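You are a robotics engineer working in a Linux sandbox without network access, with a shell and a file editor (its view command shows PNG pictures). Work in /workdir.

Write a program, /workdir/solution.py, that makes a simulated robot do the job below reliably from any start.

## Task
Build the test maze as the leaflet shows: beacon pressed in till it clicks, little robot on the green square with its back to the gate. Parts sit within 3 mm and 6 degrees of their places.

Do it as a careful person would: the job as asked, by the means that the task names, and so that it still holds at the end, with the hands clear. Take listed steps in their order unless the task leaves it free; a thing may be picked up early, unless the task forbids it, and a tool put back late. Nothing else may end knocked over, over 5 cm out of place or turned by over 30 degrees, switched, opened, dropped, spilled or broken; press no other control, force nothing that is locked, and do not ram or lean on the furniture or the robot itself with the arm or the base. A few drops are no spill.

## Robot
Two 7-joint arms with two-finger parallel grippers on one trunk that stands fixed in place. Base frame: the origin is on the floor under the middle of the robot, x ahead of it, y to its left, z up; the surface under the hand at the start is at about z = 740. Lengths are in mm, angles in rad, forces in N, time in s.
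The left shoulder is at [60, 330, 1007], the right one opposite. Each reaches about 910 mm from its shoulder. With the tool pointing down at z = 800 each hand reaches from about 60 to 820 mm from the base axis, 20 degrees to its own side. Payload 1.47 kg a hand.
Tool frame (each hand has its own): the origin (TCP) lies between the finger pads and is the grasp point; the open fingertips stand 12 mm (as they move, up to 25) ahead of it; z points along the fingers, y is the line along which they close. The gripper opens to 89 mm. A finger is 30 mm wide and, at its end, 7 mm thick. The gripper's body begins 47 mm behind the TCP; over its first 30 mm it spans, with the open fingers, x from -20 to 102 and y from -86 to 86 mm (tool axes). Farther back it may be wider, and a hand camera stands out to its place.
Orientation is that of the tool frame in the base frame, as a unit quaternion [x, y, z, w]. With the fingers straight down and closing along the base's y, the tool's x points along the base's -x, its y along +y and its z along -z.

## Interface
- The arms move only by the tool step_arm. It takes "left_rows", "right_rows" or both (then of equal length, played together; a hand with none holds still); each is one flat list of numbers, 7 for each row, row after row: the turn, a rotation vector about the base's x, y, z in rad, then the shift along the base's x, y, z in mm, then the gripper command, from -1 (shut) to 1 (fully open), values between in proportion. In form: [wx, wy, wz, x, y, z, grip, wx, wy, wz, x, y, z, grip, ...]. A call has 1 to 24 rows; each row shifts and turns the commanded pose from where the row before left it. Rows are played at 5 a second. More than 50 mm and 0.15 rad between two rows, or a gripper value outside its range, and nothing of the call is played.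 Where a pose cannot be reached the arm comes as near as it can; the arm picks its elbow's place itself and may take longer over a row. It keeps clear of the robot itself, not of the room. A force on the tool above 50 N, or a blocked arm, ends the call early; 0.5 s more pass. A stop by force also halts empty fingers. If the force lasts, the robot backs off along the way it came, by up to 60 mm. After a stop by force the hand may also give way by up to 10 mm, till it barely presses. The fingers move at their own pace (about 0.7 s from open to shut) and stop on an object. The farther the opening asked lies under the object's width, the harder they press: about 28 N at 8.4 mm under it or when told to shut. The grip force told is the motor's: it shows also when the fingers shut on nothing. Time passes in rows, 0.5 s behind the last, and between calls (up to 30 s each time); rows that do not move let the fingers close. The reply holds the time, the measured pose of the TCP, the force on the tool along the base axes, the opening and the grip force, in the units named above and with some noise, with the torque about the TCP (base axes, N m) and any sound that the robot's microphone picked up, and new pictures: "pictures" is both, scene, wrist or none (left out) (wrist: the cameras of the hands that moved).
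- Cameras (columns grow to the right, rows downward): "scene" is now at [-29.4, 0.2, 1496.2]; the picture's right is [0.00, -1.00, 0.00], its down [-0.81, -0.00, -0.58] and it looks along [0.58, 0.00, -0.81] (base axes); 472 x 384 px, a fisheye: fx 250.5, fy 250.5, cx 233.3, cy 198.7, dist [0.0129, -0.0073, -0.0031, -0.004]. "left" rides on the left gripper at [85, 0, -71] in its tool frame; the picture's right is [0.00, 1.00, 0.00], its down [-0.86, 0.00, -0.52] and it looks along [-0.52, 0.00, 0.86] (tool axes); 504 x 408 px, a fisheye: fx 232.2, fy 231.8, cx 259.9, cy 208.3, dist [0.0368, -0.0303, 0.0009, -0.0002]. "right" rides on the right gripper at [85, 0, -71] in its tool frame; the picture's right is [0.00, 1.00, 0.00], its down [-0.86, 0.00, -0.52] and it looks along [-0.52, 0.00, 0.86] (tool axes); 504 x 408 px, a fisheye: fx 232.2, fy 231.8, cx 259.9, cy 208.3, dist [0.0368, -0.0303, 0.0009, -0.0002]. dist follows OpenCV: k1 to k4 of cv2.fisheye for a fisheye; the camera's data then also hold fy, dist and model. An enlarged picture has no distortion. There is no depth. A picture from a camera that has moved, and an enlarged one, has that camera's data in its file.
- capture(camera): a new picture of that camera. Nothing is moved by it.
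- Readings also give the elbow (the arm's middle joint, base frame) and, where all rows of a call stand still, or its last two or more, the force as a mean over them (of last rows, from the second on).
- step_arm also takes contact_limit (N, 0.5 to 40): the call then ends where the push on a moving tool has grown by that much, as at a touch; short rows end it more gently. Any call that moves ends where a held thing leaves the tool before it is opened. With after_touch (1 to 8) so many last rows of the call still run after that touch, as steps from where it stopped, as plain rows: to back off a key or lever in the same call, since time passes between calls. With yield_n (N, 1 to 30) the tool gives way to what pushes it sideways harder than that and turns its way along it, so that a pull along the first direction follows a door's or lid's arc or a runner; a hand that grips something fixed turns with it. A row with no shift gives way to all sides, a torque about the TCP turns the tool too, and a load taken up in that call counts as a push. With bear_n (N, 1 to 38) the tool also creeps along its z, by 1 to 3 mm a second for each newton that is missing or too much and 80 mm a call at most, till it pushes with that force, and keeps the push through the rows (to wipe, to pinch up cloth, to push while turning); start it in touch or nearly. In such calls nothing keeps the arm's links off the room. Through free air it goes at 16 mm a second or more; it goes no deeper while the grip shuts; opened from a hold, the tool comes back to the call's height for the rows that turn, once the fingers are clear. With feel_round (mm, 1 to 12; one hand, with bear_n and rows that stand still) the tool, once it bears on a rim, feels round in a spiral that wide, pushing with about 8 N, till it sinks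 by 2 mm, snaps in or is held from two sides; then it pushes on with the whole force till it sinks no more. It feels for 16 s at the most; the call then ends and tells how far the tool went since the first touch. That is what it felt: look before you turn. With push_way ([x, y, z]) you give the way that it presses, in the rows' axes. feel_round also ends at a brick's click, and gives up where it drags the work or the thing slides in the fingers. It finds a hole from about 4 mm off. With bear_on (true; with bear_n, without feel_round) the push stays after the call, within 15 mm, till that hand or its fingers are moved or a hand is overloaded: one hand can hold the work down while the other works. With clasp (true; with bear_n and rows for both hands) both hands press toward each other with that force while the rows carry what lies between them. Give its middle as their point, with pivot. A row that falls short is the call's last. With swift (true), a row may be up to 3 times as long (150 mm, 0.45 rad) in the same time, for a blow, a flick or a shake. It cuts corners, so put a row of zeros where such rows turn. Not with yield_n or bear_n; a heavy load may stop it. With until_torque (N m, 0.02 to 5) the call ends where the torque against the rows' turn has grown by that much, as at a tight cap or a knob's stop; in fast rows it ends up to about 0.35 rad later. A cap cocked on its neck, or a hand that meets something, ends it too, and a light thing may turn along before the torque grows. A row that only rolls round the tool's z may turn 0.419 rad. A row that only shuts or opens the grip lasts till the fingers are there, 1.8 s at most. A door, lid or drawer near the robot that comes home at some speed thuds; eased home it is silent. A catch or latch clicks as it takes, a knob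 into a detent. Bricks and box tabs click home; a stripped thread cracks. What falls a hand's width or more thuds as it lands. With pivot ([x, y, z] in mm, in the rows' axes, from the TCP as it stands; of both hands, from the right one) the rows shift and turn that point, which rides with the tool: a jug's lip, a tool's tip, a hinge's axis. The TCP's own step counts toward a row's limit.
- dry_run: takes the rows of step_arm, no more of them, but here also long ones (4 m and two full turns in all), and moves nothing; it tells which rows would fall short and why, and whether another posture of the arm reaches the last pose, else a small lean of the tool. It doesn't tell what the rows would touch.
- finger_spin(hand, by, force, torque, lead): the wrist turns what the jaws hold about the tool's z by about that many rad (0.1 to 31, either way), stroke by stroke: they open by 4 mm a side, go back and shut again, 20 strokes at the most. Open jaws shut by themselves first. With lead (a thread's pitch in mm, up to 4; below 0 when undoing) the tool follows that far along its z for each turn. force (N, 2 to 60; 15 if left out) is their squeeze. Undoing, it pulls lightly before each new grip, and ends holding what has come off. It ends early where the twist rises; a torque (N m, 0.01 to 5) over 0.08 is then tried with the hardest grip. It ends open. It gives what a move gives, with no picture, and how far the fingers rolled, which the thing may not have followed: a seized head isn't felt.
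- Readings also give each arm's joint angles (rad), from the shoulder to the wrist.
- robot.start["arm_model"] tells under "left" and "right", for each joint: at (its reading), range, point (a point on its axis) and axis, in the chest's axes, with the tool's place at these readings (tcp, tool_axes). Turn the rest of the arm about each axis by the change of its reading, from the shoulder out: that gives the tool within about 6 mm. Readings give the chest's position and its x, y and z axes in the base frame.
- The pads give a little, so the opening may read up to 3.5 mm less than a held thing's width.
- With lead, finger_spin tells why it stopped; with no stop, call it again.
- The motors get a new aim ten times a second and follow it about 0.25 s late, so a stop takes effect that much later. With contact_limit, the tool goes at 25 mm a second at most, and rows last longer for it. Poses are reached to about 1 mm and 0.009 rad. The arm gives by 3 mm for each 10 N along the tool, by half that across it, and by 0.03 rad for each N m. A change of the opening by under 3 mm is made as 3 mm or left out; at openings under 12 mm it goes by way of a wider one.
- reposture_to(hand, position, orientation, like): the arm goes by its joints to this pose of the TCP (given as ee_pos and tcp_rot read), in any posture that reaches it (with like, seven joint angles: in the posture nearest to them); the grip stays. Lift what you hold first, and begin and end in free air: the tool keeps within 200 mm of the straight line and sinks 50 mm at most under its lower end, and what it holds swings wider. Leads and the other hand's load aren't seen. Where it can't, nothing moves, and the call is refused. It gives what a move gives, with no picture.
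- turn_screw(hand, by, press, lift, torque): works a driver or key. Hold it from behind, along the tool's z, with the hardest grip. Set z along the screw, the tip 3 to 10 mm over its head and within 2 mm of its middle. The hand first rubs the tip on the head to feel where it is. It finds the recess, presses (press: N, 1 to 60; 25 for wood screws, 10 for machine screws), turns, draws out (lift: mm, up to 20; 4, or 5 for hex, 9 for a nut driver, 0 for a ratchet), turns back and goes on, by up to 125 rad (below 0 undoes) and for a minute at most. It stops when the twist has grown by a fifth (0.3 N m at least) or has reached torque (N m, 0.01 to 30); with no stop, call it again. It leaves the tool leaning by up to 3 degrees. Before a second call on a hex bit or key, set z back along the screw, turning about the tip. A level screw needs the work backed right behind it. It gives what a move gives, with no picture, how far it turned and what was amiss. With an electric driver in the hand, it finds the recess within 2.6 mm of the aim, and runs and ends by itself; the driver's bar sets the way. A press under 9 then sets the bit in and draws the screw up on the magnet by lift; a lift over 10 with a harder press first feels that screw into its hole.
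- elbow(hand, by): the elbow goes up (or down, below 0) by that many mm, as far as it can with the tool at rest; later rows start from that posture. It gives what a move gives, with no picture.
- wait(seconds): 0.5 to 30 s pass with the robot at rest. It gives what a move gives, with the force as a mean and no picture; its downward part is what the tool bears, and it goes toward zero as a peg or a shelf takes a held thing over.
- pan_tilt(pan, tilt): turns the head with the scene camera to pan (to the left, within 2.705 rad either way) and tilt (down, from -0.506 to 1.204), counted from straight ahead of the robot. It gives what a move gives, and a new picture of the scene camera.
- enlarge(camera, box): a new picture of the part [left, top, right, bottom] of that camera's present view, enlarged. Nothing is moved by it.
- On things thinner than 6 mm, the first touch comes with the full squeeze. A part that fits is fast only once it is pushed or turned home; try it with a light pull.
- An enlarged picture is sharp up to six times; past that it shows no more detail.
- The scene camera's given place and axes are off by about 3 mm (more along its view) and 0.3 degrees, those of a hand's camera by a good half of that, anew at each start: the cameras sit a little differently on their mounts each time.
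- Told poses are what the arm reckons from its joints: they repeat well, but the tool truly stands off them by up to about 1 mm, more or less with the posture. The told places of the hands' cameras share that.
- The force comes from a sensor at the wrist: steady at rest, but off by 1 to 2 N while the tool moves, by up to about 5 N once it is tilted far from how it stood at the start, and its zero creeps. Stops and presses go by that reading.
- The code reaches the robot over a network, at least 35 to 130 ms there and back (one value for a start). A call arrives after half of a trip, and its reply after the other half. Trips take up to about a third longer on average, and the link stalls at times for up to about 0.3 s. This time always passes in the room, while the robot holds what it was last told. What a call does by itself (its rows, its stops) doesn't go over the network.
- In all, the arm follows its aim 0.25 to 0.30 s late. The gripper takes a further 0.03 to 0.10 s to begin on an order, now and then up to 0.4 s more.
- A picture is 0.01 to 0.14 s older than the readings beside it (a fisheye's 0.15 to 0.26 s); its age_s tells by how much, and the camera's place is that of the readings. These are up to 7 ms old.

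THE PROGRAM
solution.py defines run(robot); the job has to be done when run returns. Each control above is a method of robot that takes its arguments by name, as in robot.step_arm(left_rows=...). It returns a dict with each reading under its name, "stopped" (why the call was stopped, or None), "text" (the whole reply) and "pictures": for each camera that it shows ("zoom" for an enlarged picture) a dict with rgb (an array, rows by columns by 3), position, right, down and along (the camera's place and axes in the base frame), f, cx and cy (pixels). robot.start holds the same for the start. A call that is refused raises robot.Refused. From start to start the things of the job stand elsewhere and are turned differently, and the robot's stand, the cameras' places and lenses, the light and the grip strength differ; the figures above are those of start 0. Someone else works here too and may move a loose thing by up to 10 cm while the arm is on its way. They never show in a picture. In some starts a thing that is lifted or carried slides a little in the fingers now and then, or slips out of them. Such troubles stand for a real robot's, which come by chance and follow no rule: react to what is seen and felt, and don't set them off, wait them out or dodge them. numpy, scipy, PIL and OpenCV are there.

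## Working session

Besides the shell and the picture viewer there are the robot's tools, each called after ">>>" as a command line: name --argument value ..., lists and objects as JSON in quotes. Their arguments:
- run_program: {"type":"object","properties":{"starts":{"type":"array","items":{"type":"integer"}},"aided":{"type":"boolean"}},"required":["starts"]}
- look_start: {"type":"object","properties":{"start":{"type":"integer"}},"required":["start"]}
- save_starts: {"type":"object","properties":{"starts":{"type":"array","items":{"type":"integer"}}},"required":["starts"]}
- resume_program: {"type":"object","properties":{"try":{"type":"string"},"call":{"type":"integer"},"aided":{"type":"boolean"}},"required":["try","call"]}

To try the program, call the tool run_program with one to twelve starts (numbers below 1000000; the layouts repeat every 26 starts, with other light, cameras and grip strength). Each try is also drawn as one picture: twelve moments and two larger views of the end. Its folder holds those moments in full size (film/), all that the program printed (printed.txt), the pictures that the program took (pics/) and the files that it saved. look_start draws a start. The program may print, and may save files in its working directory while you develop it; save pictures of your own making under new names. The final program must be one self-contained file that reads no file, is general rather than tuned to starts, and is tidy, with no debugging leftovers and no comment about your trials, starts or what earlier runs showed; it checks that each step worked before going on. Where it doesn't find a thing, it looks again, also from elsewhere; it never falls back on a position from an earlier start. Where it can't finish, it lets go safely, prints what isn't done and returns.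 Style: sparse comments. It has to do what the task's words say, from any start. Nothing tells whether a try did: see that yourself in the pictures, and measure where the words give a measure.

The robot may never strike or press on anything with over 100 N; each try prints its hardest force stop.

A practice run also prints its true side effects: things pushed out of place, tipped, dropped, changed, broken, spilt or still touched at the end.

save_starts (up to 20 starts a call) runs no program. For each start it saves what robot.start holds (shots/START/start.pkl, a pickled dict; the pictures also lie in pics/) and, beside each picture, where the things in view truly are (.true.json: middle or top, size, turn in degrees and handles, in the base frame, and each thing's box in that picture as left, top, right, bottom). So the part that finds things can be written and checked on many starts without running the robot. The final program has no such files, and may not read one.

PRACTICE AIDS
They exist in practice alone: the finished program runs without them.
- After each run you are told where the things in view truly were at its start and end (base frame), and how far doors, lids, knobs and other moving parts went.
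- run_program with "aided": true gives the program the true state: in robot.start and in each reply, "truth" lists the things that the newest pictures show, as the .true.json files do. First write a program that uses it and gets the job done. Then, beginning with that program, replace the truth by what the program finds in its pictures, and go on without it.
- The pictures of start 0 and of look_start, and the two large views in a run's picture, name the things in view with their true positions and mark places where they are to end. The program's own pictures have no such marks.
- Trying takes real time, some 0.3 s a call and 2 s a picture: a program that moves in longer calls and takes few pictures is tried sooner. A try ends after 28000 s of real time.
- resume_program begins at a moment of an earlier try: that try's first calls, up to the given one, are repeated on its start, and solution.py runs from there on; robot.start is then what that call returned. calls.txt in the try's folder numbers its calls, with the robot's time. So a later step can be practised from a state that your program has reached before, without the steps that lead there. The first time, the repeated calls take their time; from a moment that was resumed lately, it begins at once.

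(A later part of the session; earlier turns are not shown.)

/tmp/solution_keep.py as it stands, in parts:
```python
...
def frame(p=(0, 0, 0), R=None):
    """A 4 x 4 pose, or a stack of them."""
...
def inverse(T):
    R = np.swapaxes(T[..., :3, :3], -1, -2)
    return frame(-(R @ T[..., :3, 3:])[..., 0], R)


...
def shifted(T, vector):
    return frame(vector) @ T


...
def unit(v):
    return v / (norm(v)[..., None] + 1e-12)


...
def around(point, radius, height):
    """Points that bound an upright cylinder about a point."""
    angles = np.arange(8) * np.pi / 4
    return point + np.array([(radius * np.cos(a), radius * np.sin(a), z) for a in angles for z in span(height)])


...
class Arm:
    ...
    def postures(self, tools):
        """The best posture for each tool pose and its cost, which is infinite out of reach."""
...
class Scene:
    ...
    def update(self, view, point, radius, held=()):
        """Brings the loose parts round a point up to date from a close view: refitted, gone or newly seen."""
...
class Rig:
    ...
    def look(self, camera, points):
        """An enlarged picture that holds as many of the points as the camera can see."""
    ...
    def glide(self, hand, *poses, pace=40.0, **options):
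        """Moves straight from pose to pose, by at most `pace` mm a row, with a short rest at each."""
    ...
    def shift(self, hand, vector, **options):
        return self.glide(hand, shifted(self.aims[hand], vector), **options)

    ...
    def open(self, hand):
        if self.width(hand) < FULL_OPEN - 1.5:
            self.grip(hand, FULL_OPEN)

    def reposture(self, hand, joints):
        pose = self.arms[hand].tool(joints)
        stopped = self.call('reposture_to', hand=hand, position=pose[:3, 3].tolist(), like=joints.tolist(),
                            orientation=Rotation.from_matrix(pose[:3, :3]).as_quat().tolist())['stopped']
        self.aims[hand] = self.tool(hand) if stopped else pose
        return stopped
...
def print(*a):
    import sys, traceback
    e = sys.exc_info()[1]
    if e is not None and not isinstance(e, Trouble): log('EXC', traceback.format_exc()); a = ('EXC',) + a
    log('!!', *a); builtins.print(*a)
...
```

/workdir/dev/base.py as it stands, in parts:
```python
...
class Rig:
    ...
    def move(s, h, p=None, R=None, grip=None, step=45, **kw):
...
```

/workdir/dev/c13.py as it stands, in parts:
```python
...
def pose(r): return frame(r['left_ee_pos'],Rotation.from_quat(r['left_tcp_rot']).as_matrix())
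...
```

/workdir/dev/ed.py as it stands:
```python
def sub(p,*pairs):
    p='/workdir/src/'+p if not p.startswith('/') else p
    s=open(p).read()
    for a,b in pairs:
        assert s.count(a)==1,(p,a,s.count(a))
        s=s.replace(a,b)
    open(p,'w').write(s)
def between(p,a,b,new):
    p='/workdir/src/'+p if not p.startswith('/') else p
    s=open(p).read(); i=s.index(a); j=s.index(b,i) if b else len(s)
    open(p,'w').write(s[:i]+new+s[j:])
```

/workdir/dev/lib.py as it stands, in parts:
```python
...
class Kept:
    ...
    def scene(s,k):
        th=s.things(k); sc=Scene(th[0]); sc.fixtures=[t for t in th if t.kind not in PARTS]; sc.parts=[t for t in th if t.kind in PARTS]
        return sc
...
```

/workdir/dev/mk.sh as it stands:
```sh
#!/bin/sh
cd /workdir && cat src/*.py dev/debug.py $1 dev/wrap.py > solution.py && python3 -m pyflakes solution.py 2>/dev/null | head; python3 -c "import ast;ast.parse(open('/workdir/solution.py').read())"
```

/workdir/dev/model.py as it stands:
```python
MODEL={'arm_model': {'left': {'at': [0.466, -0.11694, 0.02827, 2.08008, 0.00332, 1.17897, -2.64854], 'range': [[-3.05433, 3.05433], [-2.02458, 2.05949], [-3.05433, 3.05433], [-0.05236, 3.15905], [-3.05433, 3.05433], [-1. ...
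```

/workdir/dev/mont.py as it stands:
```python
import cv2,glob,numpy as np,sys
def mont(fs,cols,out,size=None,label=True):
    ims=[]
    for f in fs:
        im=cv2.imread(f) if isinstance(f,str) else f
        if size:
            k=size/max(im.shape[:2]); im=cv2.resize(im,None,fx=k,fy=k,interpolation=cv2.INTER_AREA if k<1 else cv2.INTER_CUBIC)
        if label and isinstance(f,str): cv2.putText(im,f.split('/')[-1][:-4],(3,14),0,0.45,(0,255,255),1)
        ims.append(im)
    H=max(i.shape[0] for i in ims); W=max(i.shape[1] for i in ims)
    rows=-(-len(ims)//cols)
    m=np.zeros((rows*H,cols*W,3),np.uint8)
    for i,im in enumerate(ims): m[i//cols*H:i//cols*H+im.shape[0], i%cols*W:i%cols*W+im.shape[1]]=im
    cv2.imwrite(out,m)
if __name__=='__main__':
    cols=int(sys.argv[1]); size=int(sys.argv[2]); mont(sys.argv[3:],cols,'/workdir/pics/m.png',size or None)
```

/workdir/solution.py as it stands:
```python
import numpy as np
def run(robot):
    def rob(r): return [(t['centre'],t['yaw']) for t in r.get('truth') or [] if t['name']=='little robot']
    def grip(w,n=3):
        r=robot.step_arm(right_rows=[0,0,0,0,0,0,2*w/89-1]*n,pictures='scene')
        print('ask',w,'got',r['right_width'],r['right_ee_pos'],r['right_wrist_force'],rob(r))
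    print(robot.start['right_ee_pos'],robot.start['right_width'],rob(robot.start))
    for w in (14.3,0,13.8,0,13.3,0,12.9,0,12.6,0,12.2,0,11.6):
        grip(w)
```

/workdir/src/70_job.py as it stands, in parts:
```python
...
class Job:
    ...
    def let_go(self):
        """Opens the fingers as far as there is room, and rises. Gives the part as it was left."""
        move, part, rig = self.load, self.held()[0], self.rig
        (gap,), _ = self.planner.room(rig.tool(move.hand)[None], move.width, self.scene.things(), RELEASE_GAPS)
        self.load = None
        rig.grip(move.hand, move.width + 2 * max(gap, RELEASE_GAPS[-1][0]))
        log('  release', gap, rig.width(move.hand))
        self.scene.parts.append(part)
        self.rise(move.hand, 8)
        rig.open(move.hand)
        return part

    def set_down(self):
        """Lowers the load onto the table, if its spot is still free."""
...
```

```bash
cd /workdir; ls dev; head -c 600 dev/model.py; export OMP_NUM_THREADS=1; cat > /tmp/c.py <<'EOF'
exec(open('/workdir/dev/lib.py').read())
for d in sorted(glob.glob('/workdir/runs/02[56]_*')+glob.glob('/workdir/runs/031_*')):
    if d.endswith('78'): continue
    K=Kept(d); L=K.R.log
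    cs=[it['call'] for it in K.items if it['name']=='placed' and it['extra'][0][0]=='gate']
    if not cs: continue
    c=cs[0]-4
    out=[]
    for i in (c-2,c-1,c,c+1):
        n,kw,r=L[i]
        rob=[t['centre'] for t in r.get('truth') or [] if t['name']=='little robot']; out.append(rob[0][0] if rob else None)
    n,kw,r=L[c]; h='left' if 'left_rows' in kw else 'right'
    R=Rotation.from_quat(r[h+'_tcp_rot']).as_matrix()
    g=[t['centre'] for t in L[cs[0]][2].get('truth') or [] if t['name']=='green gate']
    print(d[-12:],h,'w',r[h+'_width'],'tcp-gate',np.array(r[h+'_ee_pos'])-g[0] if g else None,'x',R[:,0],'z',R[:,2],out,'grip',L[c-1][2].get(h+'_grasp_force'))
EOF
python3 /tmp/c.py
```

```text
acc.py
ba.py
ba2.pkl
ba2.py
ba3.py
base.py
beacon.py
c12.py
c13.py
c14.py
calls.py
close.py
d1.py
d2.py
debug.py
detect.py
ed.py
fingers.pkl
hand1.py
hand2.py
lib.py
mk.sh
model.py
mont.py
pfit.py
pfit2.py
plan1.py
plan2.py
scene0.pkl
scene1.pkl
scene10.pkl
scene11.pkl
scene12.pkl
scene2.pkl
scene3.pkl
scene4.pkl
scene5.pkl
scene6.pkl
scene7.pkl
scene8.pkl
scene9.pkl
seat.py
sv0.pkl
sv1.pkl
sv10.pkl
sv11.pkl
sv12.pkl
sv2.pkl
sv3.pkl
sv4.pkl
sv5.pkl
sv6.pkl
sv7.pkl
sv8.pkl
sv9.pkl
t1.py
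t2.py
t3.py
t4.py
t5.py
tri.py
util.py
wrap.py
x1.py
MODEL={'arm_model': {'left': {'at': [0.466, -0.11694, 0.02827, 2.08008, 0.00332, 1.17897, -2.64854], 'range': [[-3.05433, 3.05433], [-2.02458, 2.05949], [-3.05433, 3.05433], [-0.05236, 3.15905], [-3.05433, 3.05433], [-1.65806, 3.10669], [-3.05433, 3.05433]], 'point': [[60.0, 330.0, 0.0], [60.0, 330.0, 0.0], [29.4, 345.4, 291.0], [75.3, 320.6, 297.1], [380.1, 156.7, 237.8], [380.1, 156.7, 237.8], [447.1, 120.8, 140.7]], 'axis': [[0.0, 0.0, -1.0], [0.4494, 0.8933, 0.0], [0.1043, -0.0525, -0.9932], [0.4742, 0.8804, 0.0033], [-0.8141, 0.4371, 0.3824], [0.4731, 0.881, 0.0003], [0.0003, -0.0005, 1.0/025_start59 right w 12.9 tcp-gate [ 0.3 -1.  24.1] x [-0.    1.    0.02] z [ 0.01  0.02 -1.  ] [533.0, 533.0, 533.0, 533.0] grip 27.0
/025_start60 left w 12.9 tcp-gate [ 0.8 -0.6 28.1] x [ 0. -1.  0.] z [ 0. -0. -1.] [533.0, 533.0, 534.0, 534.0] grip 27.9
/025_start61 right w 12.8 tcp-gate [ 1.1  7.3 20.7] x [ 0.    0.99 -0.17] z [-0.   -0.17 -0.99] [532.0, 532.0, 535.0, 535.0] grip 23.2
/025_start64 right w 12.8 tcp-gate [ 0.9 -7.4 23.1] x [0.   0.99 0.17] z [ 0.    0.17 -0.99] [533.0, 533.0, 533.0, 533.0] grip 24.3
/026_start80 right w 12.8 tcp-gate [ 0.4 -0.3 38.9] x [ 0.  1. -0.] z [ 0.01 -0.   -1.  ] [514.0, 514.0, 514.0, 514.0] grip 22.4
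/026_start81 left w 12.8 tcp-gate [-0.1 -4.6 26.3] x [-0.   -0.98  0.18] z [ 0.   -0.18 -0.98] [583.0, 583.0, 585.0, 585.0] grip 28.7
/026_start84 left w 12.9 tcp-gate [ 0.3 -3.2 25.4] x [ 0.   -1.   -0.09] z [ 0.01  0.09 -1.  ] [534.0, 534.0, 535.0, 535.0] grip 27.2
/026_start86 right w 12.8 tcp-gate [-0.4 -4.5 23. ] x [0.   0.97 0.26] z [ 0.    0.26 -0.97] [533.0, 533.0, 534.0, 534.0] grip 27.7
/026_start88 left w 12.9 tcp-gate [ 0.2 -9.  22. ] x [-0.   -0.98 -0.18] z [-0.01  0.18 -0.98] [533.0, 533.0, 535.0, 535.0] grip 28.5
/026_start89 left w 12.9 tcp-gate [ 0.1 -1.  23.8] x [-0.01 -1.    0.  ] z [ 0. -0. -1.] [533.0, 533.0, 533.0, 533.0] grip 27.9
31_start2603 left w 12.7 tcp-gate [-0.9  1.4 27.1] x [-0.   -0.96  0.27] z [-0.   -0.27 -0.96] [583.0, 583.0, 583.0, 583.0] grip 27.7
31_start2608 right w 12.7 tcp-gate [ 0.1 -6.  22.9] x [ 0.   -0.97 -0.26] z [ 0.01  0.26 -0.97] [533.0, 533.0, 535.0, 535.0] grip 28.1
31_start2704 right w 13.2 tcp-gate [-0.2  2.8 28.9] x [ 0.    1.   -0.09] z [ 0.   -0.09 -1.  ] [533.0, 533.0, 535.0, 535.0] grip 25.1
31_start5233 right w 12.9 tcp-gate [ 1.2  0.6 24.8] x [-0.    1.   -0.01] z [-0.   -0.01 -1.  ] [532.0, 532.0, 532.0, 532.0] grip 27.6
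31_start7811 left w 12.9 tcp-gate [ 0.5  0.2 23.7] x [-0.01 -1.    0.  ] z [-0. -0. -1.] [533.0, 533.0, 534.0, 534.0] grip 24.9
/031_start80 right w 13.2 tcp-gate [ 0.8  0.1 24. ] x [-0.    1.   -0.01] z [-0.   -0.01 -1.  ] [533.0, 533.0, 534.0, 534.0] grip 22.7
```

```bash
cd /workdir; tail -c 300 dev/model.py; cat > /tmp/t.py <<'EOF'

def run(robot):
    robot.start.update(MODEL)
    import copy
    class R:
        start=dict(robot.start); Refused=robot.Refused
        def __getattr__(s,n): return getattr(robot,n)
    r=robot.step_arm(left_rows=[0,0,0,0,0,0,1],pictures='both'); R.start.update(r)
    R.start['pictures']=dict(r['pictures']); R.start['pictures']['right']=robot.capture(camera='right')['pictures']['right']
    rig=Rig(R())
    a=unit(np.array([0,-1,-0.03])); down=unit(Z-a*a[2]); right=np.cross(down,a)
    tool=frame((508,420,822),np.array([right,down,a]).T)@inverse(rig.mounts['left'])
    q,c=rig.arms['left'].postures(np.array([shifted(tool,150*Z),tool])); print(c)
    rig.reposture('left',q[0]); rig.glide('left',tool)
    def shot(name):
        v=rig.look('left',around(np.array([508,126,805.]),25,30)); cv2.imwrite(name+'.png',(np.clip(v.image**0.6,0,1)*255).astype(np.uint8)[::-1,::-1,::-1])
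    shot('s0')
    for k,w in enumerate((13.3,0,17)):
        r=robot.step_arm(right_rows=[0,0,0,0,0,0,2*w/89-1]*3,pictures='scene')
        print(w,r['right_width'],[(t['centre'],t['yaw']) for t in r.get('truth') or [] if t['name']=='little robot'])
        shot('s%d'%(k+1))
EOF
cat src/*.py dev/model.py /tmp/t.py > solution.py
```

```text
395, 0.6571, -0.1465], [-0.6644, 0.7474, -0.0016], [0.0004, -0.0018, -1.0]], 'slides': [False, False, False, False, False, False, False], 'tcp': [415.5, -203.1, 39.5], 'tool_axes': [[-1.0, -0.0009, -0.0004], [-0.0009, 1.0, -0.0018], [0.0004, -0.0018, -1.0]]}}, 'chest position': [-0.0, 0.1, 1007.0]}
```

>>> resume_program --try "031_start2704" --call 578 --aided true

```text
start 2704: the program ran to its end; ended at 942 s after 11 calls; force stops 0; side effects: none; picture: runs/034_start2704/film.png
truly, at the start (base frame, mm): maze post middle [413.0, 236.0, 763.0], turned 91.0 degrees; maze post middle [562.0, 420.0, 763.0], turned -31.0 degrees; maze post middle [638.0, 397.0, 763.0], turned -11.0 degrees; maze post middle [707.0, 224.0, 763.0], turned 160.0 degrees; maze post middle [746.0, 238.0, 763.0], turned -23.0 degrees; maze post middle [439.0, 303.0, 763.0], turned 137.0 degrees; maze wall middle [389.0, -220.0, 758.0], turned 60.0 degrees; maze wall middle [698.0, -238.0, 763.0], turned -59.0 degrees; maze wall middle [874.0, -180.0, 758.0], turned 118.0 degrees; maze wall middle [480.0, -211.0, 758.0], turned 35.0 degrees; maze wall middle [376.0, -325.0, 758.0], turned 87.0 degrees; maze wall middle [786.0, -277.0, 758.0], turned -78.0 degrees; green gate middle [464.0, -304.0, 758.0], turned -93.0 degrees; little robot middle [530.0, 497.0, 766.0], turned 47.0 degrees; beacon middle [435.0, 416.0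, 752.0], turned -176.0 degrees; wall holder middle [615.0, -300.0, 747.0], turned -90.0 degrees
truly, at the end (base frame, mm): maze post middle [574.0, 0.0, 768.0], turned 90.0 degrees; maze post middle [574.0, 84.0, 768.0], turned 0.0 degrees; maze post middle [658.0, 0.0, 768.0], turned 0.0 degrees; maze post middle [658.0, 84.0, 768.0], turned 90.0 degrees; maze wall middle [659.0, 42.0, 773.0], turned 90.0 degrees; maze wall middle [658.0, 126.0, 773.0], turned -90.0 degrees; maze wall middle [617.0, 0.0, 773.0], turned -1.0 degrees; maze wall middle [532.0, 84.0, 773.0], turned 0.0 degrees; maze wall middle [658.0, -125.0, 773.0], turned 90.0 degrees; maze wall middle [575.0, -41.0, 773.0], turned -90.0 degrees; green gate middle [490.0, 126.0, 773.0], turned -90.0 degrees; little robot middle [535.0, 125.0, 781.0], turned -91.0 degrees; beacon middle [700.0, 126.0, 781.0], turned -150.0 degrees; post holder middle [600.0, 300.0, 748.0], turned -90.0 degrees; maze leaflet middle [904.0, 114.0, 873.0], turned -93.0 degrees
[0.13606958 0.14822556]
13.3 12.7 [([535.0, 125.0, 781.0], -91.0)]
0 9.9 [([535.0, 125.0, 781.0], -91.0)]
17 17.2 [([535.0, 125.0, 781.0], -91.0)]
```

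```bash
cd /workdir; python3 dev/mont.py 2 620 runs/034_start2704/s[0-3].png
```

```text
(no output)
```

View /workdir/pics/m.png

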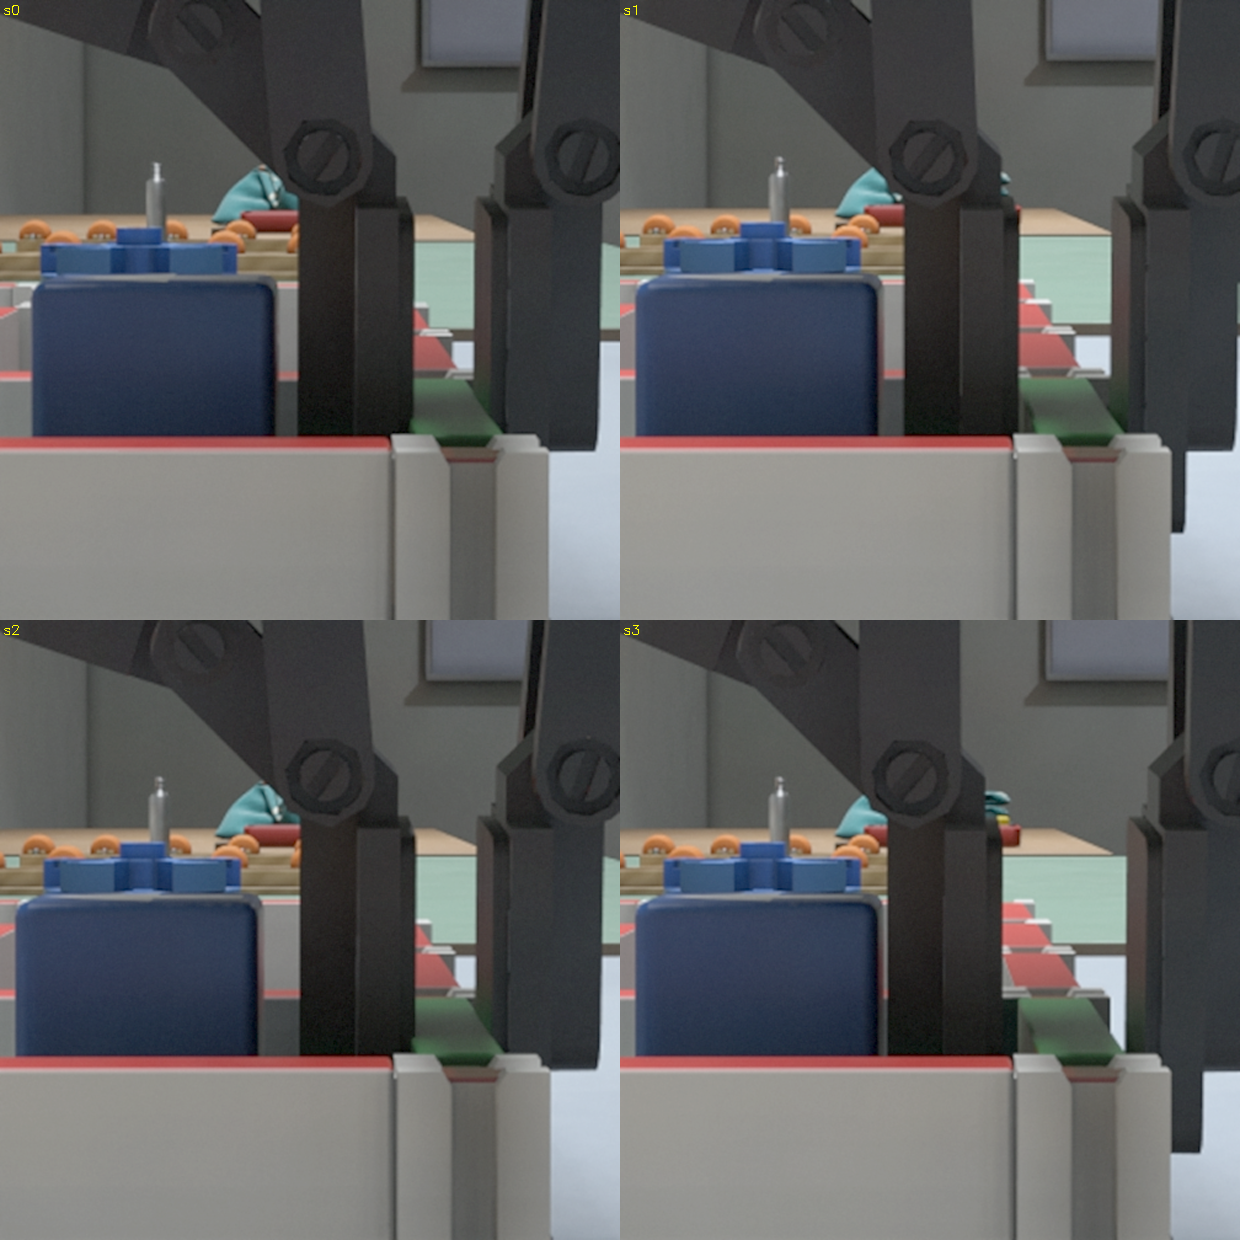

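```bash
cd /workdir; cat > solution.py <<'EOF'
import numpy as np
def run(robot):
    def rob(r): return [(t['centre'],t['yaw'],t['tilt']) for t in r.get('truth') or [] if t['name']=='little robot']
    def grip(w,n=3):
        r=robot.step_arm(right_rows=[0,0,0,0,0,0,2*w/89-1]*n,pictures='scene')
        print('ask',w,'got',r['right_width'],r['right_grasp_force'],r['clock'],rob(r))
    for w in (0,4.5,9,13,16.5):
        grip(w)
EOF
```

```text
(no output)
```

>>> resume_program --try "031_start2704" --call 578 --aided true

```text
start 2704: the program ran to its end; ended at 938 s after 5 calls; force stops 0; side effects: none; picture: runs/035_start2704/film.png
truly, at the start (base frame, mm): maze post middle [413.0, 236.0, 763.0], turned 91.0 degrees; maze post middle [562.0, 420.0, 763.0], turned -31.0 degrees; maze post middle [638.0, 397.0, 763.0], turned -11.0 degrees; maze post middle [707.0, 224.0, 763.0], turned 160.0 degrees; maze post middle [746.0, 238.0, 763.0], turned -23.0 degrees; maze post middle [439.0, 303.0, 763.0], turned 137.0 degrees; maze wall middle [389.0, -220.0, 758.0], turned 60.0 degrees; maze wall middle [698.0, -238.0, 763.0], turned -59.0 degrees; maze wall middle [874.0, -180.0, 758.0], turned 118.0 degrees; maze wall middle [480.0, -211.0, 758.0], turned 35.0 degrees; maze wall middle [376.0, -325.0, 758.0], turned 87.0 degrees; maze wall middle [786.0, -277.0, 758.0], turned -78.0 degrees; green gate middle [464.0, -304.0, 758.0], turned -93.0 degrees; little robot middle [530.0, 497.0, 766.0], turned 47.0 degrees; beacon middle [435.0, 416.0, 752.0], turned -176.0 degrees; wall holder middle [615.0, -300.0, 747.0], turned -90.0 degrees
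truly, at the end (base frame, mm): maze post middle [574.0, 0.0, 768.0], turned 90.0 degrees; maze post middle [574.0, 84.0, 768.0], turned 0.0 degrees; maze post middle [658.0, 0.0, 768.0], turned 0.0 degrees; maze post middle [658.0, 84.0, 768.0], turned 90.0 degrees; maze wall middle [659.0, 42.0, 773.0], turned 90.0 degrees; maze wall middle [658.0, 126.0, 773.0], turned -90.0 degrees; maze wall middle [617.0, 0.0, 773.0], turned -1.0 degrees; maze wall middle [532.0, 84.0, 773.0], turned 0.0 degrees; maze wall middle [658.0, -125.0, 773.0], turned 90.0 degrees; maze wall middle [575.0, -41.0, 773.0], turned -90.0 degrees; green gate middle [490.0, 126.0, 773.0], turned -90.0 degrees; little robot middle [535.0, 125.0, 781.0], turned -90.0 degrees; beacon middle [700.0, 126.0, 781.0], turned -150.0 degrees; post holder middle [600.0, 300.0, 748.0], turned -90.0 degrees; maze leaflet middle [904.0, 114.0, 873.0], turned -93.0 degrees
ask 0 got 9.9 25.3 933.0 [([533.0, 125.0, 781.0], -90.0, 0)]
ask 4.5 got 9.9 24.8 934.1 [([533.0, 125.0, 781.0], -90.0, 0)]
ask 9 got 9.9 3.4 935.9 [([535.0, 125.0, 781.0], -90.0, 0)]
ask 13 got 12.7 0.0 937.0 [([535.0, 125.0, 781.0], -90.0, 0)]
ask 16.5 got 16.8 0.0 938.2 [([535.0, 125.0, 781.0], -90.0, 0)]
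```

```bash
cd /workdir; export OMP_NUM_THREADS=1; cat > /tmp/c.py <<'EOF'
exec(open('/workdir/dev/lib.py').read())
for d in sorted(glob.glob('/workdir/runs/02[56]_*')+glob.glob('/workdir/runs/031_*')):
    if d.endswith('78'): continue
    K=Kept(d); L=K.R.log
    cs=[it['call'] for it in K.items if it['name']=='placed' and it['extra'][0][0]=='gate']
    if not cs: continue
    c=cs[0]-4
    out=[]
    for i in (c-1,c):
        n,kw,r=L[i]
        rob=[t['centre'] for t in r.get('truth') or [] if t['name']=='little robot']; out.append(rob[0][0] if rob else None)
    n,kw,r=L[c]; h='left' if 'left_rows' in kw else 'right'
    print(d[-12:],h,L[c-1][0],len(L[c-1][1].get(h+'_rows',[]))//7,L[c-1][2].get('stopped'),'w',L[c-1][2][h+'_width'],r[h+'_width'],out,'dt %.2f'%(r['clock']-L[c-1][2]['clock']))
EOF
python3 /tmp/c.py; cat runs/033_start2704/calls.txt | tail -14; cat runs/032_start2704/calls.txt | tail -14
```

```text
/025_start59 right step_arm 21 stopped in row 20 (right hand): the force on the tool changed by as much as was asked; the commanded pose now lies on the row's line, as far along as the tool got w 9.9 12.9 [533.0, 533.0] dt 1.30
/025_start60 left step_arm 21 stopped in row 20 (left hand): the force on the tool changed by as much as was asked; the commanded pose now lies on the row's line, as far along as the tool got w 9.9 12.9 [533.0, 534.0] dt 1.20
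/025_start61 right step_arm 20 stopped in row 20 (right hand): the force on the tool changed by as much as was asked; the commanded pose now lies on the row's line, as far along as the tool got w 10.0 12.8 [532.0, 535.0] dt 1.30
/025_start64 right step_arm 20 stopped in row 20 (right hand): the force on the tool changed by as much as was asked; the commanded pose now lies on the row's line, as far along as the tool got w 10.0 12.8 [533.0, 533.0] dt 1.20
/026_start80 right step_arm 20 stopped in row 6 (right hand): the force on the tool changed by as much as was asked; the commanded pose now lies on the row's line, as far along as the tool got w 10.0 12.8 [514.0, 514.0] dt 1.30
/026_start81 left step_arm 20 stopped in row 19 (left hand): the force on the tool changed by as much as was asked; the commanded pose now lies on the row's line, as far along as the tool got w 10.0 12.8 [583.0, 585.0] dt 1.20
/026_start84 left step_arm 21 stopped in row 20 (left hand): the force on the tool changed by as much as was asked; the commanded pose now lies on the row's line, as far along as the tool got w 10.1 12.9 [534.0, 535.0] dt 1.40
/026_start86 right step_arm 20 stopped in row 20 (right hand): the force on the tool changed by as much as was asked; the commanded pose now lies on the row's line, as far along as the tool got w 10.0 12.8 [533.0, 534.0] dt 1.30
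/026_start88 left step_arm 21 stopped in row 20 (left hand): the force on the tool changed by as much as was asked; the commanded pose now lies on the row's line, as far along as the tool got w 10.1 12.9 [533.0, 535.0] dt 1.30
/026_start89 left step_arm 20 stopped in row 20 (left hand): the force on the tool changed by as much as was asked; the commanded pose now lies on the row's line, as far along as the tool got w 9.9 12.9 [533.0, 533.0] dt 1.30
31_start2603 left step_arm 21 stopped in row 20 (left hand): the force on the tool changed by as much as was asked; the commanded pose now lies on the row's line, as far along as the tool got w 10.1 12.7 [583.0, 583.0] dt 1.20
31_start2608 right step_arm 20 stopped in row 20 (right hand): the force on the tool changed by as much as was asked; the commanded pose now lies on the row's line, as far along as the tool got w 9.9 12.7 [533.0, 535.0] dt 1.20
31_start2704 right step_arm 21 stopped in row 20 (right hand): the force on the tool changed by as much as was asked; the commanded pose now lies on the row's line, as far along as the tool got w 9.9 13.2 [533.0, 535.0] dt 1.10
31_start5233 right step_arm 21 stopped in row 21 (right hand): the force on the tool changed by as much as was asked; the commanded pose now lies on the row's line, as far along as the tool got w 9.9 12.9 [532.0, 532.0] dt 1.20
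31_start7811 left step_arm 21 stopped in row 20 (left hand): the force on the tool changed by as much as was asked; the commanded pose now lies on the row's line, as far along as the tool got w 9.9 12.9 [533.0, 534.0] dt 1.20
/031_start80 right step_arm 21 stopped in row 20 (right hand): the force on the tool changed by as much as was asked; the commanded pose now lies on the row's line, as far along as the tool got w 10.0 13.2 [533.0, 534.0] dt 1.20
578 931.8 s step_arm
579 933.2 s step_arm
580 934.5 s step_arm
581 935.9 s step_arm
582 937.3 s step_arm
583 938.9 s step_arm
584 940.2 s step_arm
585 941.4 s step_arm
586 942.8 s step_arm
587 944.0 s step_arm
588 945.4 s step_arm
589 946.5 s step_arm
590 947.9 s step_arm
591 949.6 s step_arm
578 931.8 s step_arm
579 933.2 s step_arm
580 934.5 s step_arm
581 935.9 s step_arm
582 937.3 s step_arm
583 938.7 s step_arm
584 940.0 s step_arm
585 941.4 s step_arm
586 942.8 s step_arm
587 944.0 s step_arm
588 945.4 s step_arm
589 946.7 s step_arm
590 948.1 s step_arm
591 949.5 s step_arm
```

```bash
cd /workdir; cat > solution.py <<'EOF'
import numpy as np
def run(robot):
    def rob(r): return [(t['centre'],t['yaw'],t['tilt']) for t in r.get('truth') or [] if t['name'] in('little robot','green gate')]
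    def go(*rows):
        r=robot.step_arm(right_rows=[v for dx,dz,w in rows for v in (0,0,0,dx,0,dz,2*w/89-1)],pictures='scene')
        print(rows,'got',r['right_width'],r['right_grasp_force'],r['right_ee_pos'],r['right_wrist_force'],rob(r))
    go((-1,0,0),(-1,0,0),(0,0,0))
    go((0,0,14),(0,0,14),(0,0,14))
    go((0.7,0,14),(0,0,14))
    go((0,10,14),(0,10,14),(0,10,14))
EOF
```

```text
(no output)
```

>>> resume_program --try "031_start2704" --call 578 --aided true

```text
start 2704: the program ran to its end; ended at 937 s after 4 calls; force stops 0; side effects: none; picture: runs/036_start2704/film.png
truly, at the start (base frame, mm): maze post middle [413.0, 236.0, 763.0], turned 91.0 degrees; maze post middle [562.0, 420.0, 763.0], turned -31.0 degrees; maze post middle [638.0, 397.0, 763.0], turned -11.0 degrees; maze post middle [707.0, 224.0, 763.0], turned 160.0 degrees; maze post middle [746.0, 238.0, 763.0], turned -23.0 degrees; maze post middle [439.0, 303.0, 763.0], turned 137.0 degrees; maze wall middle [389.0, -220.0, 758.0], turned 60.0 degrees; maze wall middle [698.0, -238.0, 763.0], turned -59.0 degrees; maze wall middle [874.0, -180.0, 758.0], turned 118.0 degrees; maze wall middle [480.0, -211.0, 758.0], turned 35.0 degrees; maze wall middle [376.0, -325.0, 758.0], turned 87.0 degrees; maze wall middle [786.0, -277.0, 758.0], turned -78.0 degrees; green gate middle [464.0, -304.0, 758.0], turned -93.0 degrees; little robot middle [530.0, 497.0, 766.0], turned 47.0 degrees; beacon middle [435.0, 416.0, 752.0], turned -176.0 degrees; wall holder middle [615.0, -300.0, 747.0], turned -90.0 degrees
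truly, at the end (base frame, mm): maze post middle [574.0, 0.0, 768.0], turned 90.0 degrees; maze post middle [574.0, 84.0, 768.0], turned 0.0 degrees; maze post middle [658.0, -84.0, 768.0], turned 90.0 degrees; maze post middle [658.0, 0.0, 768.0], turned 0.0 degrees; maze post middle [658.0, 84.0, 768.0], turned 90.0 degrees; maze wall middle [659.0, 42.0, 773.0], turned 90.0 degrees; maze wall middle [658.0, 126.0, 773.0], turned -90.0 degrees; maze wall middle [617.0, 0.0, 773.0], turned -1.0 degrees; maze wall middle [532.0, 84.0, 773.0], turned 0.0 degrees; maze wall middle [658.0, -125.0, 773.0], turned 90.0 degrees; maze wall middle [575.0, -41.0, 773.0], turned -90.0 degrees; green gate middle [490.0, 126.0, 773.0], turned -90.0 degrees; little robot middle [533.0, 125.0, 781.0], turned -90.0 degrees; beacon middle [700.0, 126.0, 781.0], turned -150.0 degrees; post holder middle [600.0, 300.0, 748.0], turned -90.0 degrees; maze leaflet middle [904.0, 114.0, 873.0], turned -93.0 degrees
((-1, 0, 0), (-1, 0, 0), (0, 0, 0)) got 9.9 25.3 [489.2, 128.6, 802.5] [2.6, 1.6, -0.6] [([490.0, 126.0, 773.0], -90.0, 0), ([533.0, 125.0, 781.0], -90.0, 0)]
((0, 0, 14), (0, 0, 14), (0, 0, 14)) got 14.0 0.1 [487.8, 128.2, 802.4] [0.1, 0.4, -0.2] [([490.0, 126.0, 773.0], -90.0, 0), ([533.0, 125.0, 781.0], -90.0, 0)]
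((0.7, 0, 14), (0, 0, 14)) got 14.0 0.2 [488.6, 128.2, 802.2] [0.1, 0.0, -0.2] [([490.0, 126.0, 773.0], -90.0, 0), ([533.0, 125.0, 781.0], -90.0, 0)]
((0, 10, 14), (0, 10, 14), (0, 10, 14)) got 14.0 0.0 [488.6, 128.0, 832.4] [0.1, 0.4, -0.4] [([490.0, 126.0, 773.0], -90.0, 0), ([533.0, 125.0, 781.0], -90.0, 0)]
```

```bash
cd /workdir; cat > /tmp/e.py <<'EOF'
exec(open('/workdir/dev/ed.py').read())
sub('70_job.py',('''        self.load = None
        rig.grip(move.hand, move.width + 2 * max(gap, RELEASE_GAPS[-1][0]))
''','''        self.load = None
        # The fingers spring as they open, so at the gate the hand first leans away from the little robot.
        at_gate = move.kind == 'gate' and move.goal is not None
        if at_gate:
            rig.shift(move.hand, -3 * self.scene.board.pose[:3, 0], pace=1.5)
        rig.grip(move.hand, move.width + 2 * max(gap, RELEASE_GAPS[-1][0]))
        if at_gate:
            rig.shift(move.hand, 2.2 * self.scene.board.pose[:3, 0], pace=1.5)
'''))
EOF
python3 /tmp/e.py; for d in runs/031_*; do echo == $d; grep -v '^   \[k\|  board\|  descend\|  load\|  seen\|  carried\| aim \|  grip\|  release\|  fits\| placed\| dip\| seat\|  bear\|^survey' $d/debug.txt | cut -c1-150 | grep -v "^MOVE [a-z]* at \[[-0-9, ]*\] 0 \[('[a-z]*', [0-9]*, 0, [0-2]\.[0-9])\]"; done
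```

```text
== runs/031_start2603
MOVE post at [583, 252, 762] 17 [('left', 16, 0, 0.6)] 264.9
MOVE beacon at [499, 108, 751] 90 [('right', 72, 0, 6.3), ('right', 24, 0, 4.4)] 310.6
MOVE beacon at [620, -450, 751] 90 [('right', 24, 0, 4.4)] 365.1
      >> heard: snap
MOVE wall at [813, -212, 763] 11 [('right', 10, 0, 1.4)] 478.8
MOVE wall at [636, -313, 762] 11 [('right', 10, 0, 0.4)] 587.9
      >> heard: thud
      >> stopped in row 7 (right hand): the held thing left the tool; the commanded pose is now the measured one
!! The wall slipped out.
MOVE wall at [894, -222, 757] 0 [('right', 74, 0, 2.4), ('right', 10, 0, 0.9)] 735.6
MOVE gate at [413, -53, 757] 0 [('left', 10, 0, 5.1)] 883.0
!! real 765 cpu 81 calls 570 clock 940
== runs/031_start2608
MOVE beacon at [658, 0, 780] 0 [('left', 24, 0, 6.0)] 28.6
MOVE beacon at [349, 450, 751] 90 [('left', 24, 0, 2.7)] 338.8
      >> stopped in row 12 (left hand): the held thing left the tool; the commanded pose is now the measured one
!! The beacon slipped out.
MOVE beacon at [283, 131, 751] 90 [('right', 24, 0, 1.3), ('right', 24, 0, 2.8)] 425.5
MOVE beacon at [399, -227, 751] 90 [('right', 24, 0, 2.8)] 475.9
      >> heard: snap
MOVE wall at [780, -167, 757] 0 [('right', 74, 0, 4.1), ('right', 10, 0, 0.3)] 726.8
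MOVE wall at [534, -369, 744] 90 [('right', 74, 0, 5.5), ('right', 10, 0, 0.3)] 819.0
MOVE gate at [374, -351, 757] 0 [('right', 10, 0, 5.7)] 957.3
!! real 896 cpu 120 calls 638 clock 1020
== runs/031_start2704
      >> stopped in row 11 (left hand): the held thing left the tool; the commanded pose is now the measured one
!! The post slipped out.
MOVE post at [618, 292, 764] 90 [('left', 16, 0, 2.9), ('right', 16, 0, 0.5)] 282.2
MOVE beacon at [437, 415, 752] 90 [('left', 24, 0, 7.5)] 368.5
      >> heard: snap
MOVE wall at [698, -237, 764] 10 [('right', 10, 0, 2.3)] 535.3
MOVE wall at [873, -180, 759] 0 [('right', 74, 0, 2.1), ('right', 10, 0, 0.6)] 637.0
MOVE wall at [787, -277, 758] 0 [('right', 74, 0, 1.2), ('right', 10, 0, 0.5)] 736.4
      >> stopped in row 10 (right hand): the held thing left the tool; the commanded pose is now the measured one
!! The wall slipped out.
MOVE robot at [530, 497, 766] 0 [('left', 24, 0, 4.5)] 838.8
MOVE gate at [463, -303, 758] 0 [('right', 10, 0, 5.1)] 887.6
!! real 853 cpu 96 calls 605 clock 966
== runs/031_start5233
MOVE post at [609, 401, 764] 90 [('left', 16, 0, 2.9)] 213.0
MOVE beacon at [379, 258, 751] 90 [('left', 24, 0, 2.8)] 303.9
MOVE beacon at [377, 255, 751] 90 [('left', 24, 0, 2.9)] 314.9
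      >> heard: snap
MOVE wall at [837, -160, 757] 0 [('right', 74, 0, 4.4), ('right', 10, 0, 0.5)] 506.1
MOVE wall at [491, -237, 758] 86 [('right', 74, 0, 5.7), ('right', 10, 0, 1.3)] 605.2
MOVE wall at [900, -239, 757] 0 [('right', 74, 0, 2.9), ('right', 10, 0, 0.5)] 617.0
MOVE wall at [470, -318, 744] 90 [('right', 74, 0, 5.6), ('right', 10, 0, 0.7)] 716.7
MOVE gate at [617, -174, 765] 0 [('right', 10, 0, 4.9)] 857.5
!! real 765 cpu 82 calls 564 clock 930
== runs/031_start7811
MOVE beacon at [441, 233, 751] 90 [('right', 24, 0, 2.7)] 300.2
      >> heard: snap
MOVE wall at [876, -440, 757] 0 [('right', 74, 0, 2.0), ('right', 10, 0, 0.4)] 592.7
MOVE gate at [507, -320, 744] 90 [('right', 36, 0, 5.9), ('left', 74, 0, 5.5), ('left', 10, 0, 4.9)] 733.2
MOVE gate at [375, 151, 744] 90 [('left', 74, 0, 5.5), ('left', 10, 0, 4.9)] 786.5
      >> heard: thud, thud
      >> stopped in row 17 (left hand): the held thing left the tool; the commanded pose is now the measured one
!! The gate slipped out.
MOVE gate at [341, 310, 744] 90 [('left', 74, 0, 8.6), ('left', 10, 0, 4.9)] 822.9
MOVE gate at [340, 310, 744] 90 [('left', 74, 0, 5.9), ('left', 10, 0, 4.9)] 835.1
  by joints
MOVE gate at [501, 375, 757] 0 [('left', 10, 0, 4.9)] 885.1
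!! real 808 cpu 98 calls 591 clock 938
== runs/031_start80
      >> the left tool went since the first touch: [-1.6, 1.2, 0.4]
      >> stopped in row 2 (left hand): it sank and bears again, or is held from two sides; the commanded pose is now the measured one
 felt [-0.36  0.05  0.78]
MOVE post at [401, 32, 762] 20 [('right', 16, 0, 0.8)] 271.7
MOVE beacon at [762, 349, 751] 90 [('left', 24, 0, 0.8), ('left', 24, 0, 3.9)] 323.1
MOVE beacon at [501, 444, 751] 90 [('left', 24, 0, 3.8)] 372.1
      >> heard: snap
  by joints
MOVE wall at [868, -226, 757] 0 [('right', 74, 0, 2.3), ('right', 10, 0, 0.2)] 622.0
MOVE wall at [440, -295, 744] 90 [('right', 74, 0, 7.3), ('right', 10, 0, 0.3)] 728.0
  by joints
refused it found no way there; nothing moved
refused it found no way there; nothing moved
refused it found no way there; nothing moved
refused it found no way there; nothing moved
!! The arm refuses the way.
MOVE wall at [450, -450, 744] 90 [('right', 74, 0, 6.2), ('left', 10, 0, 0.4)] 801.0
  by joints
MOVE gate at [711, -222, 757] 0 [('right', 10, 0, 4.8)] 950.2
!! real 875 cpu 91 calls 614 clock 1019
```

```bash
cd /workdir; sh dev/mk.sh; cat > dev/brief.sh <<'EOF'
#!/bin/sh
for d in "$@"; do echo == $d; grep -v '^   \[k\|  board\|  descend\|  load\|  seen\|  carried\| aim \|  grip\|  release\|  fits\| placed\| dip\| seat\|  bear\|^survey\|heard: snap\|held thing left' $d/debug.txt | cut -c1-150 | grep -v "^MOVE [a-z]* at \[[-0-9, ]*\] 0 \[('[a-z]*', [0-9]*, 0, [0-5]\.[0-9])\]"; done
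EOF
```

```text
(no output)
```

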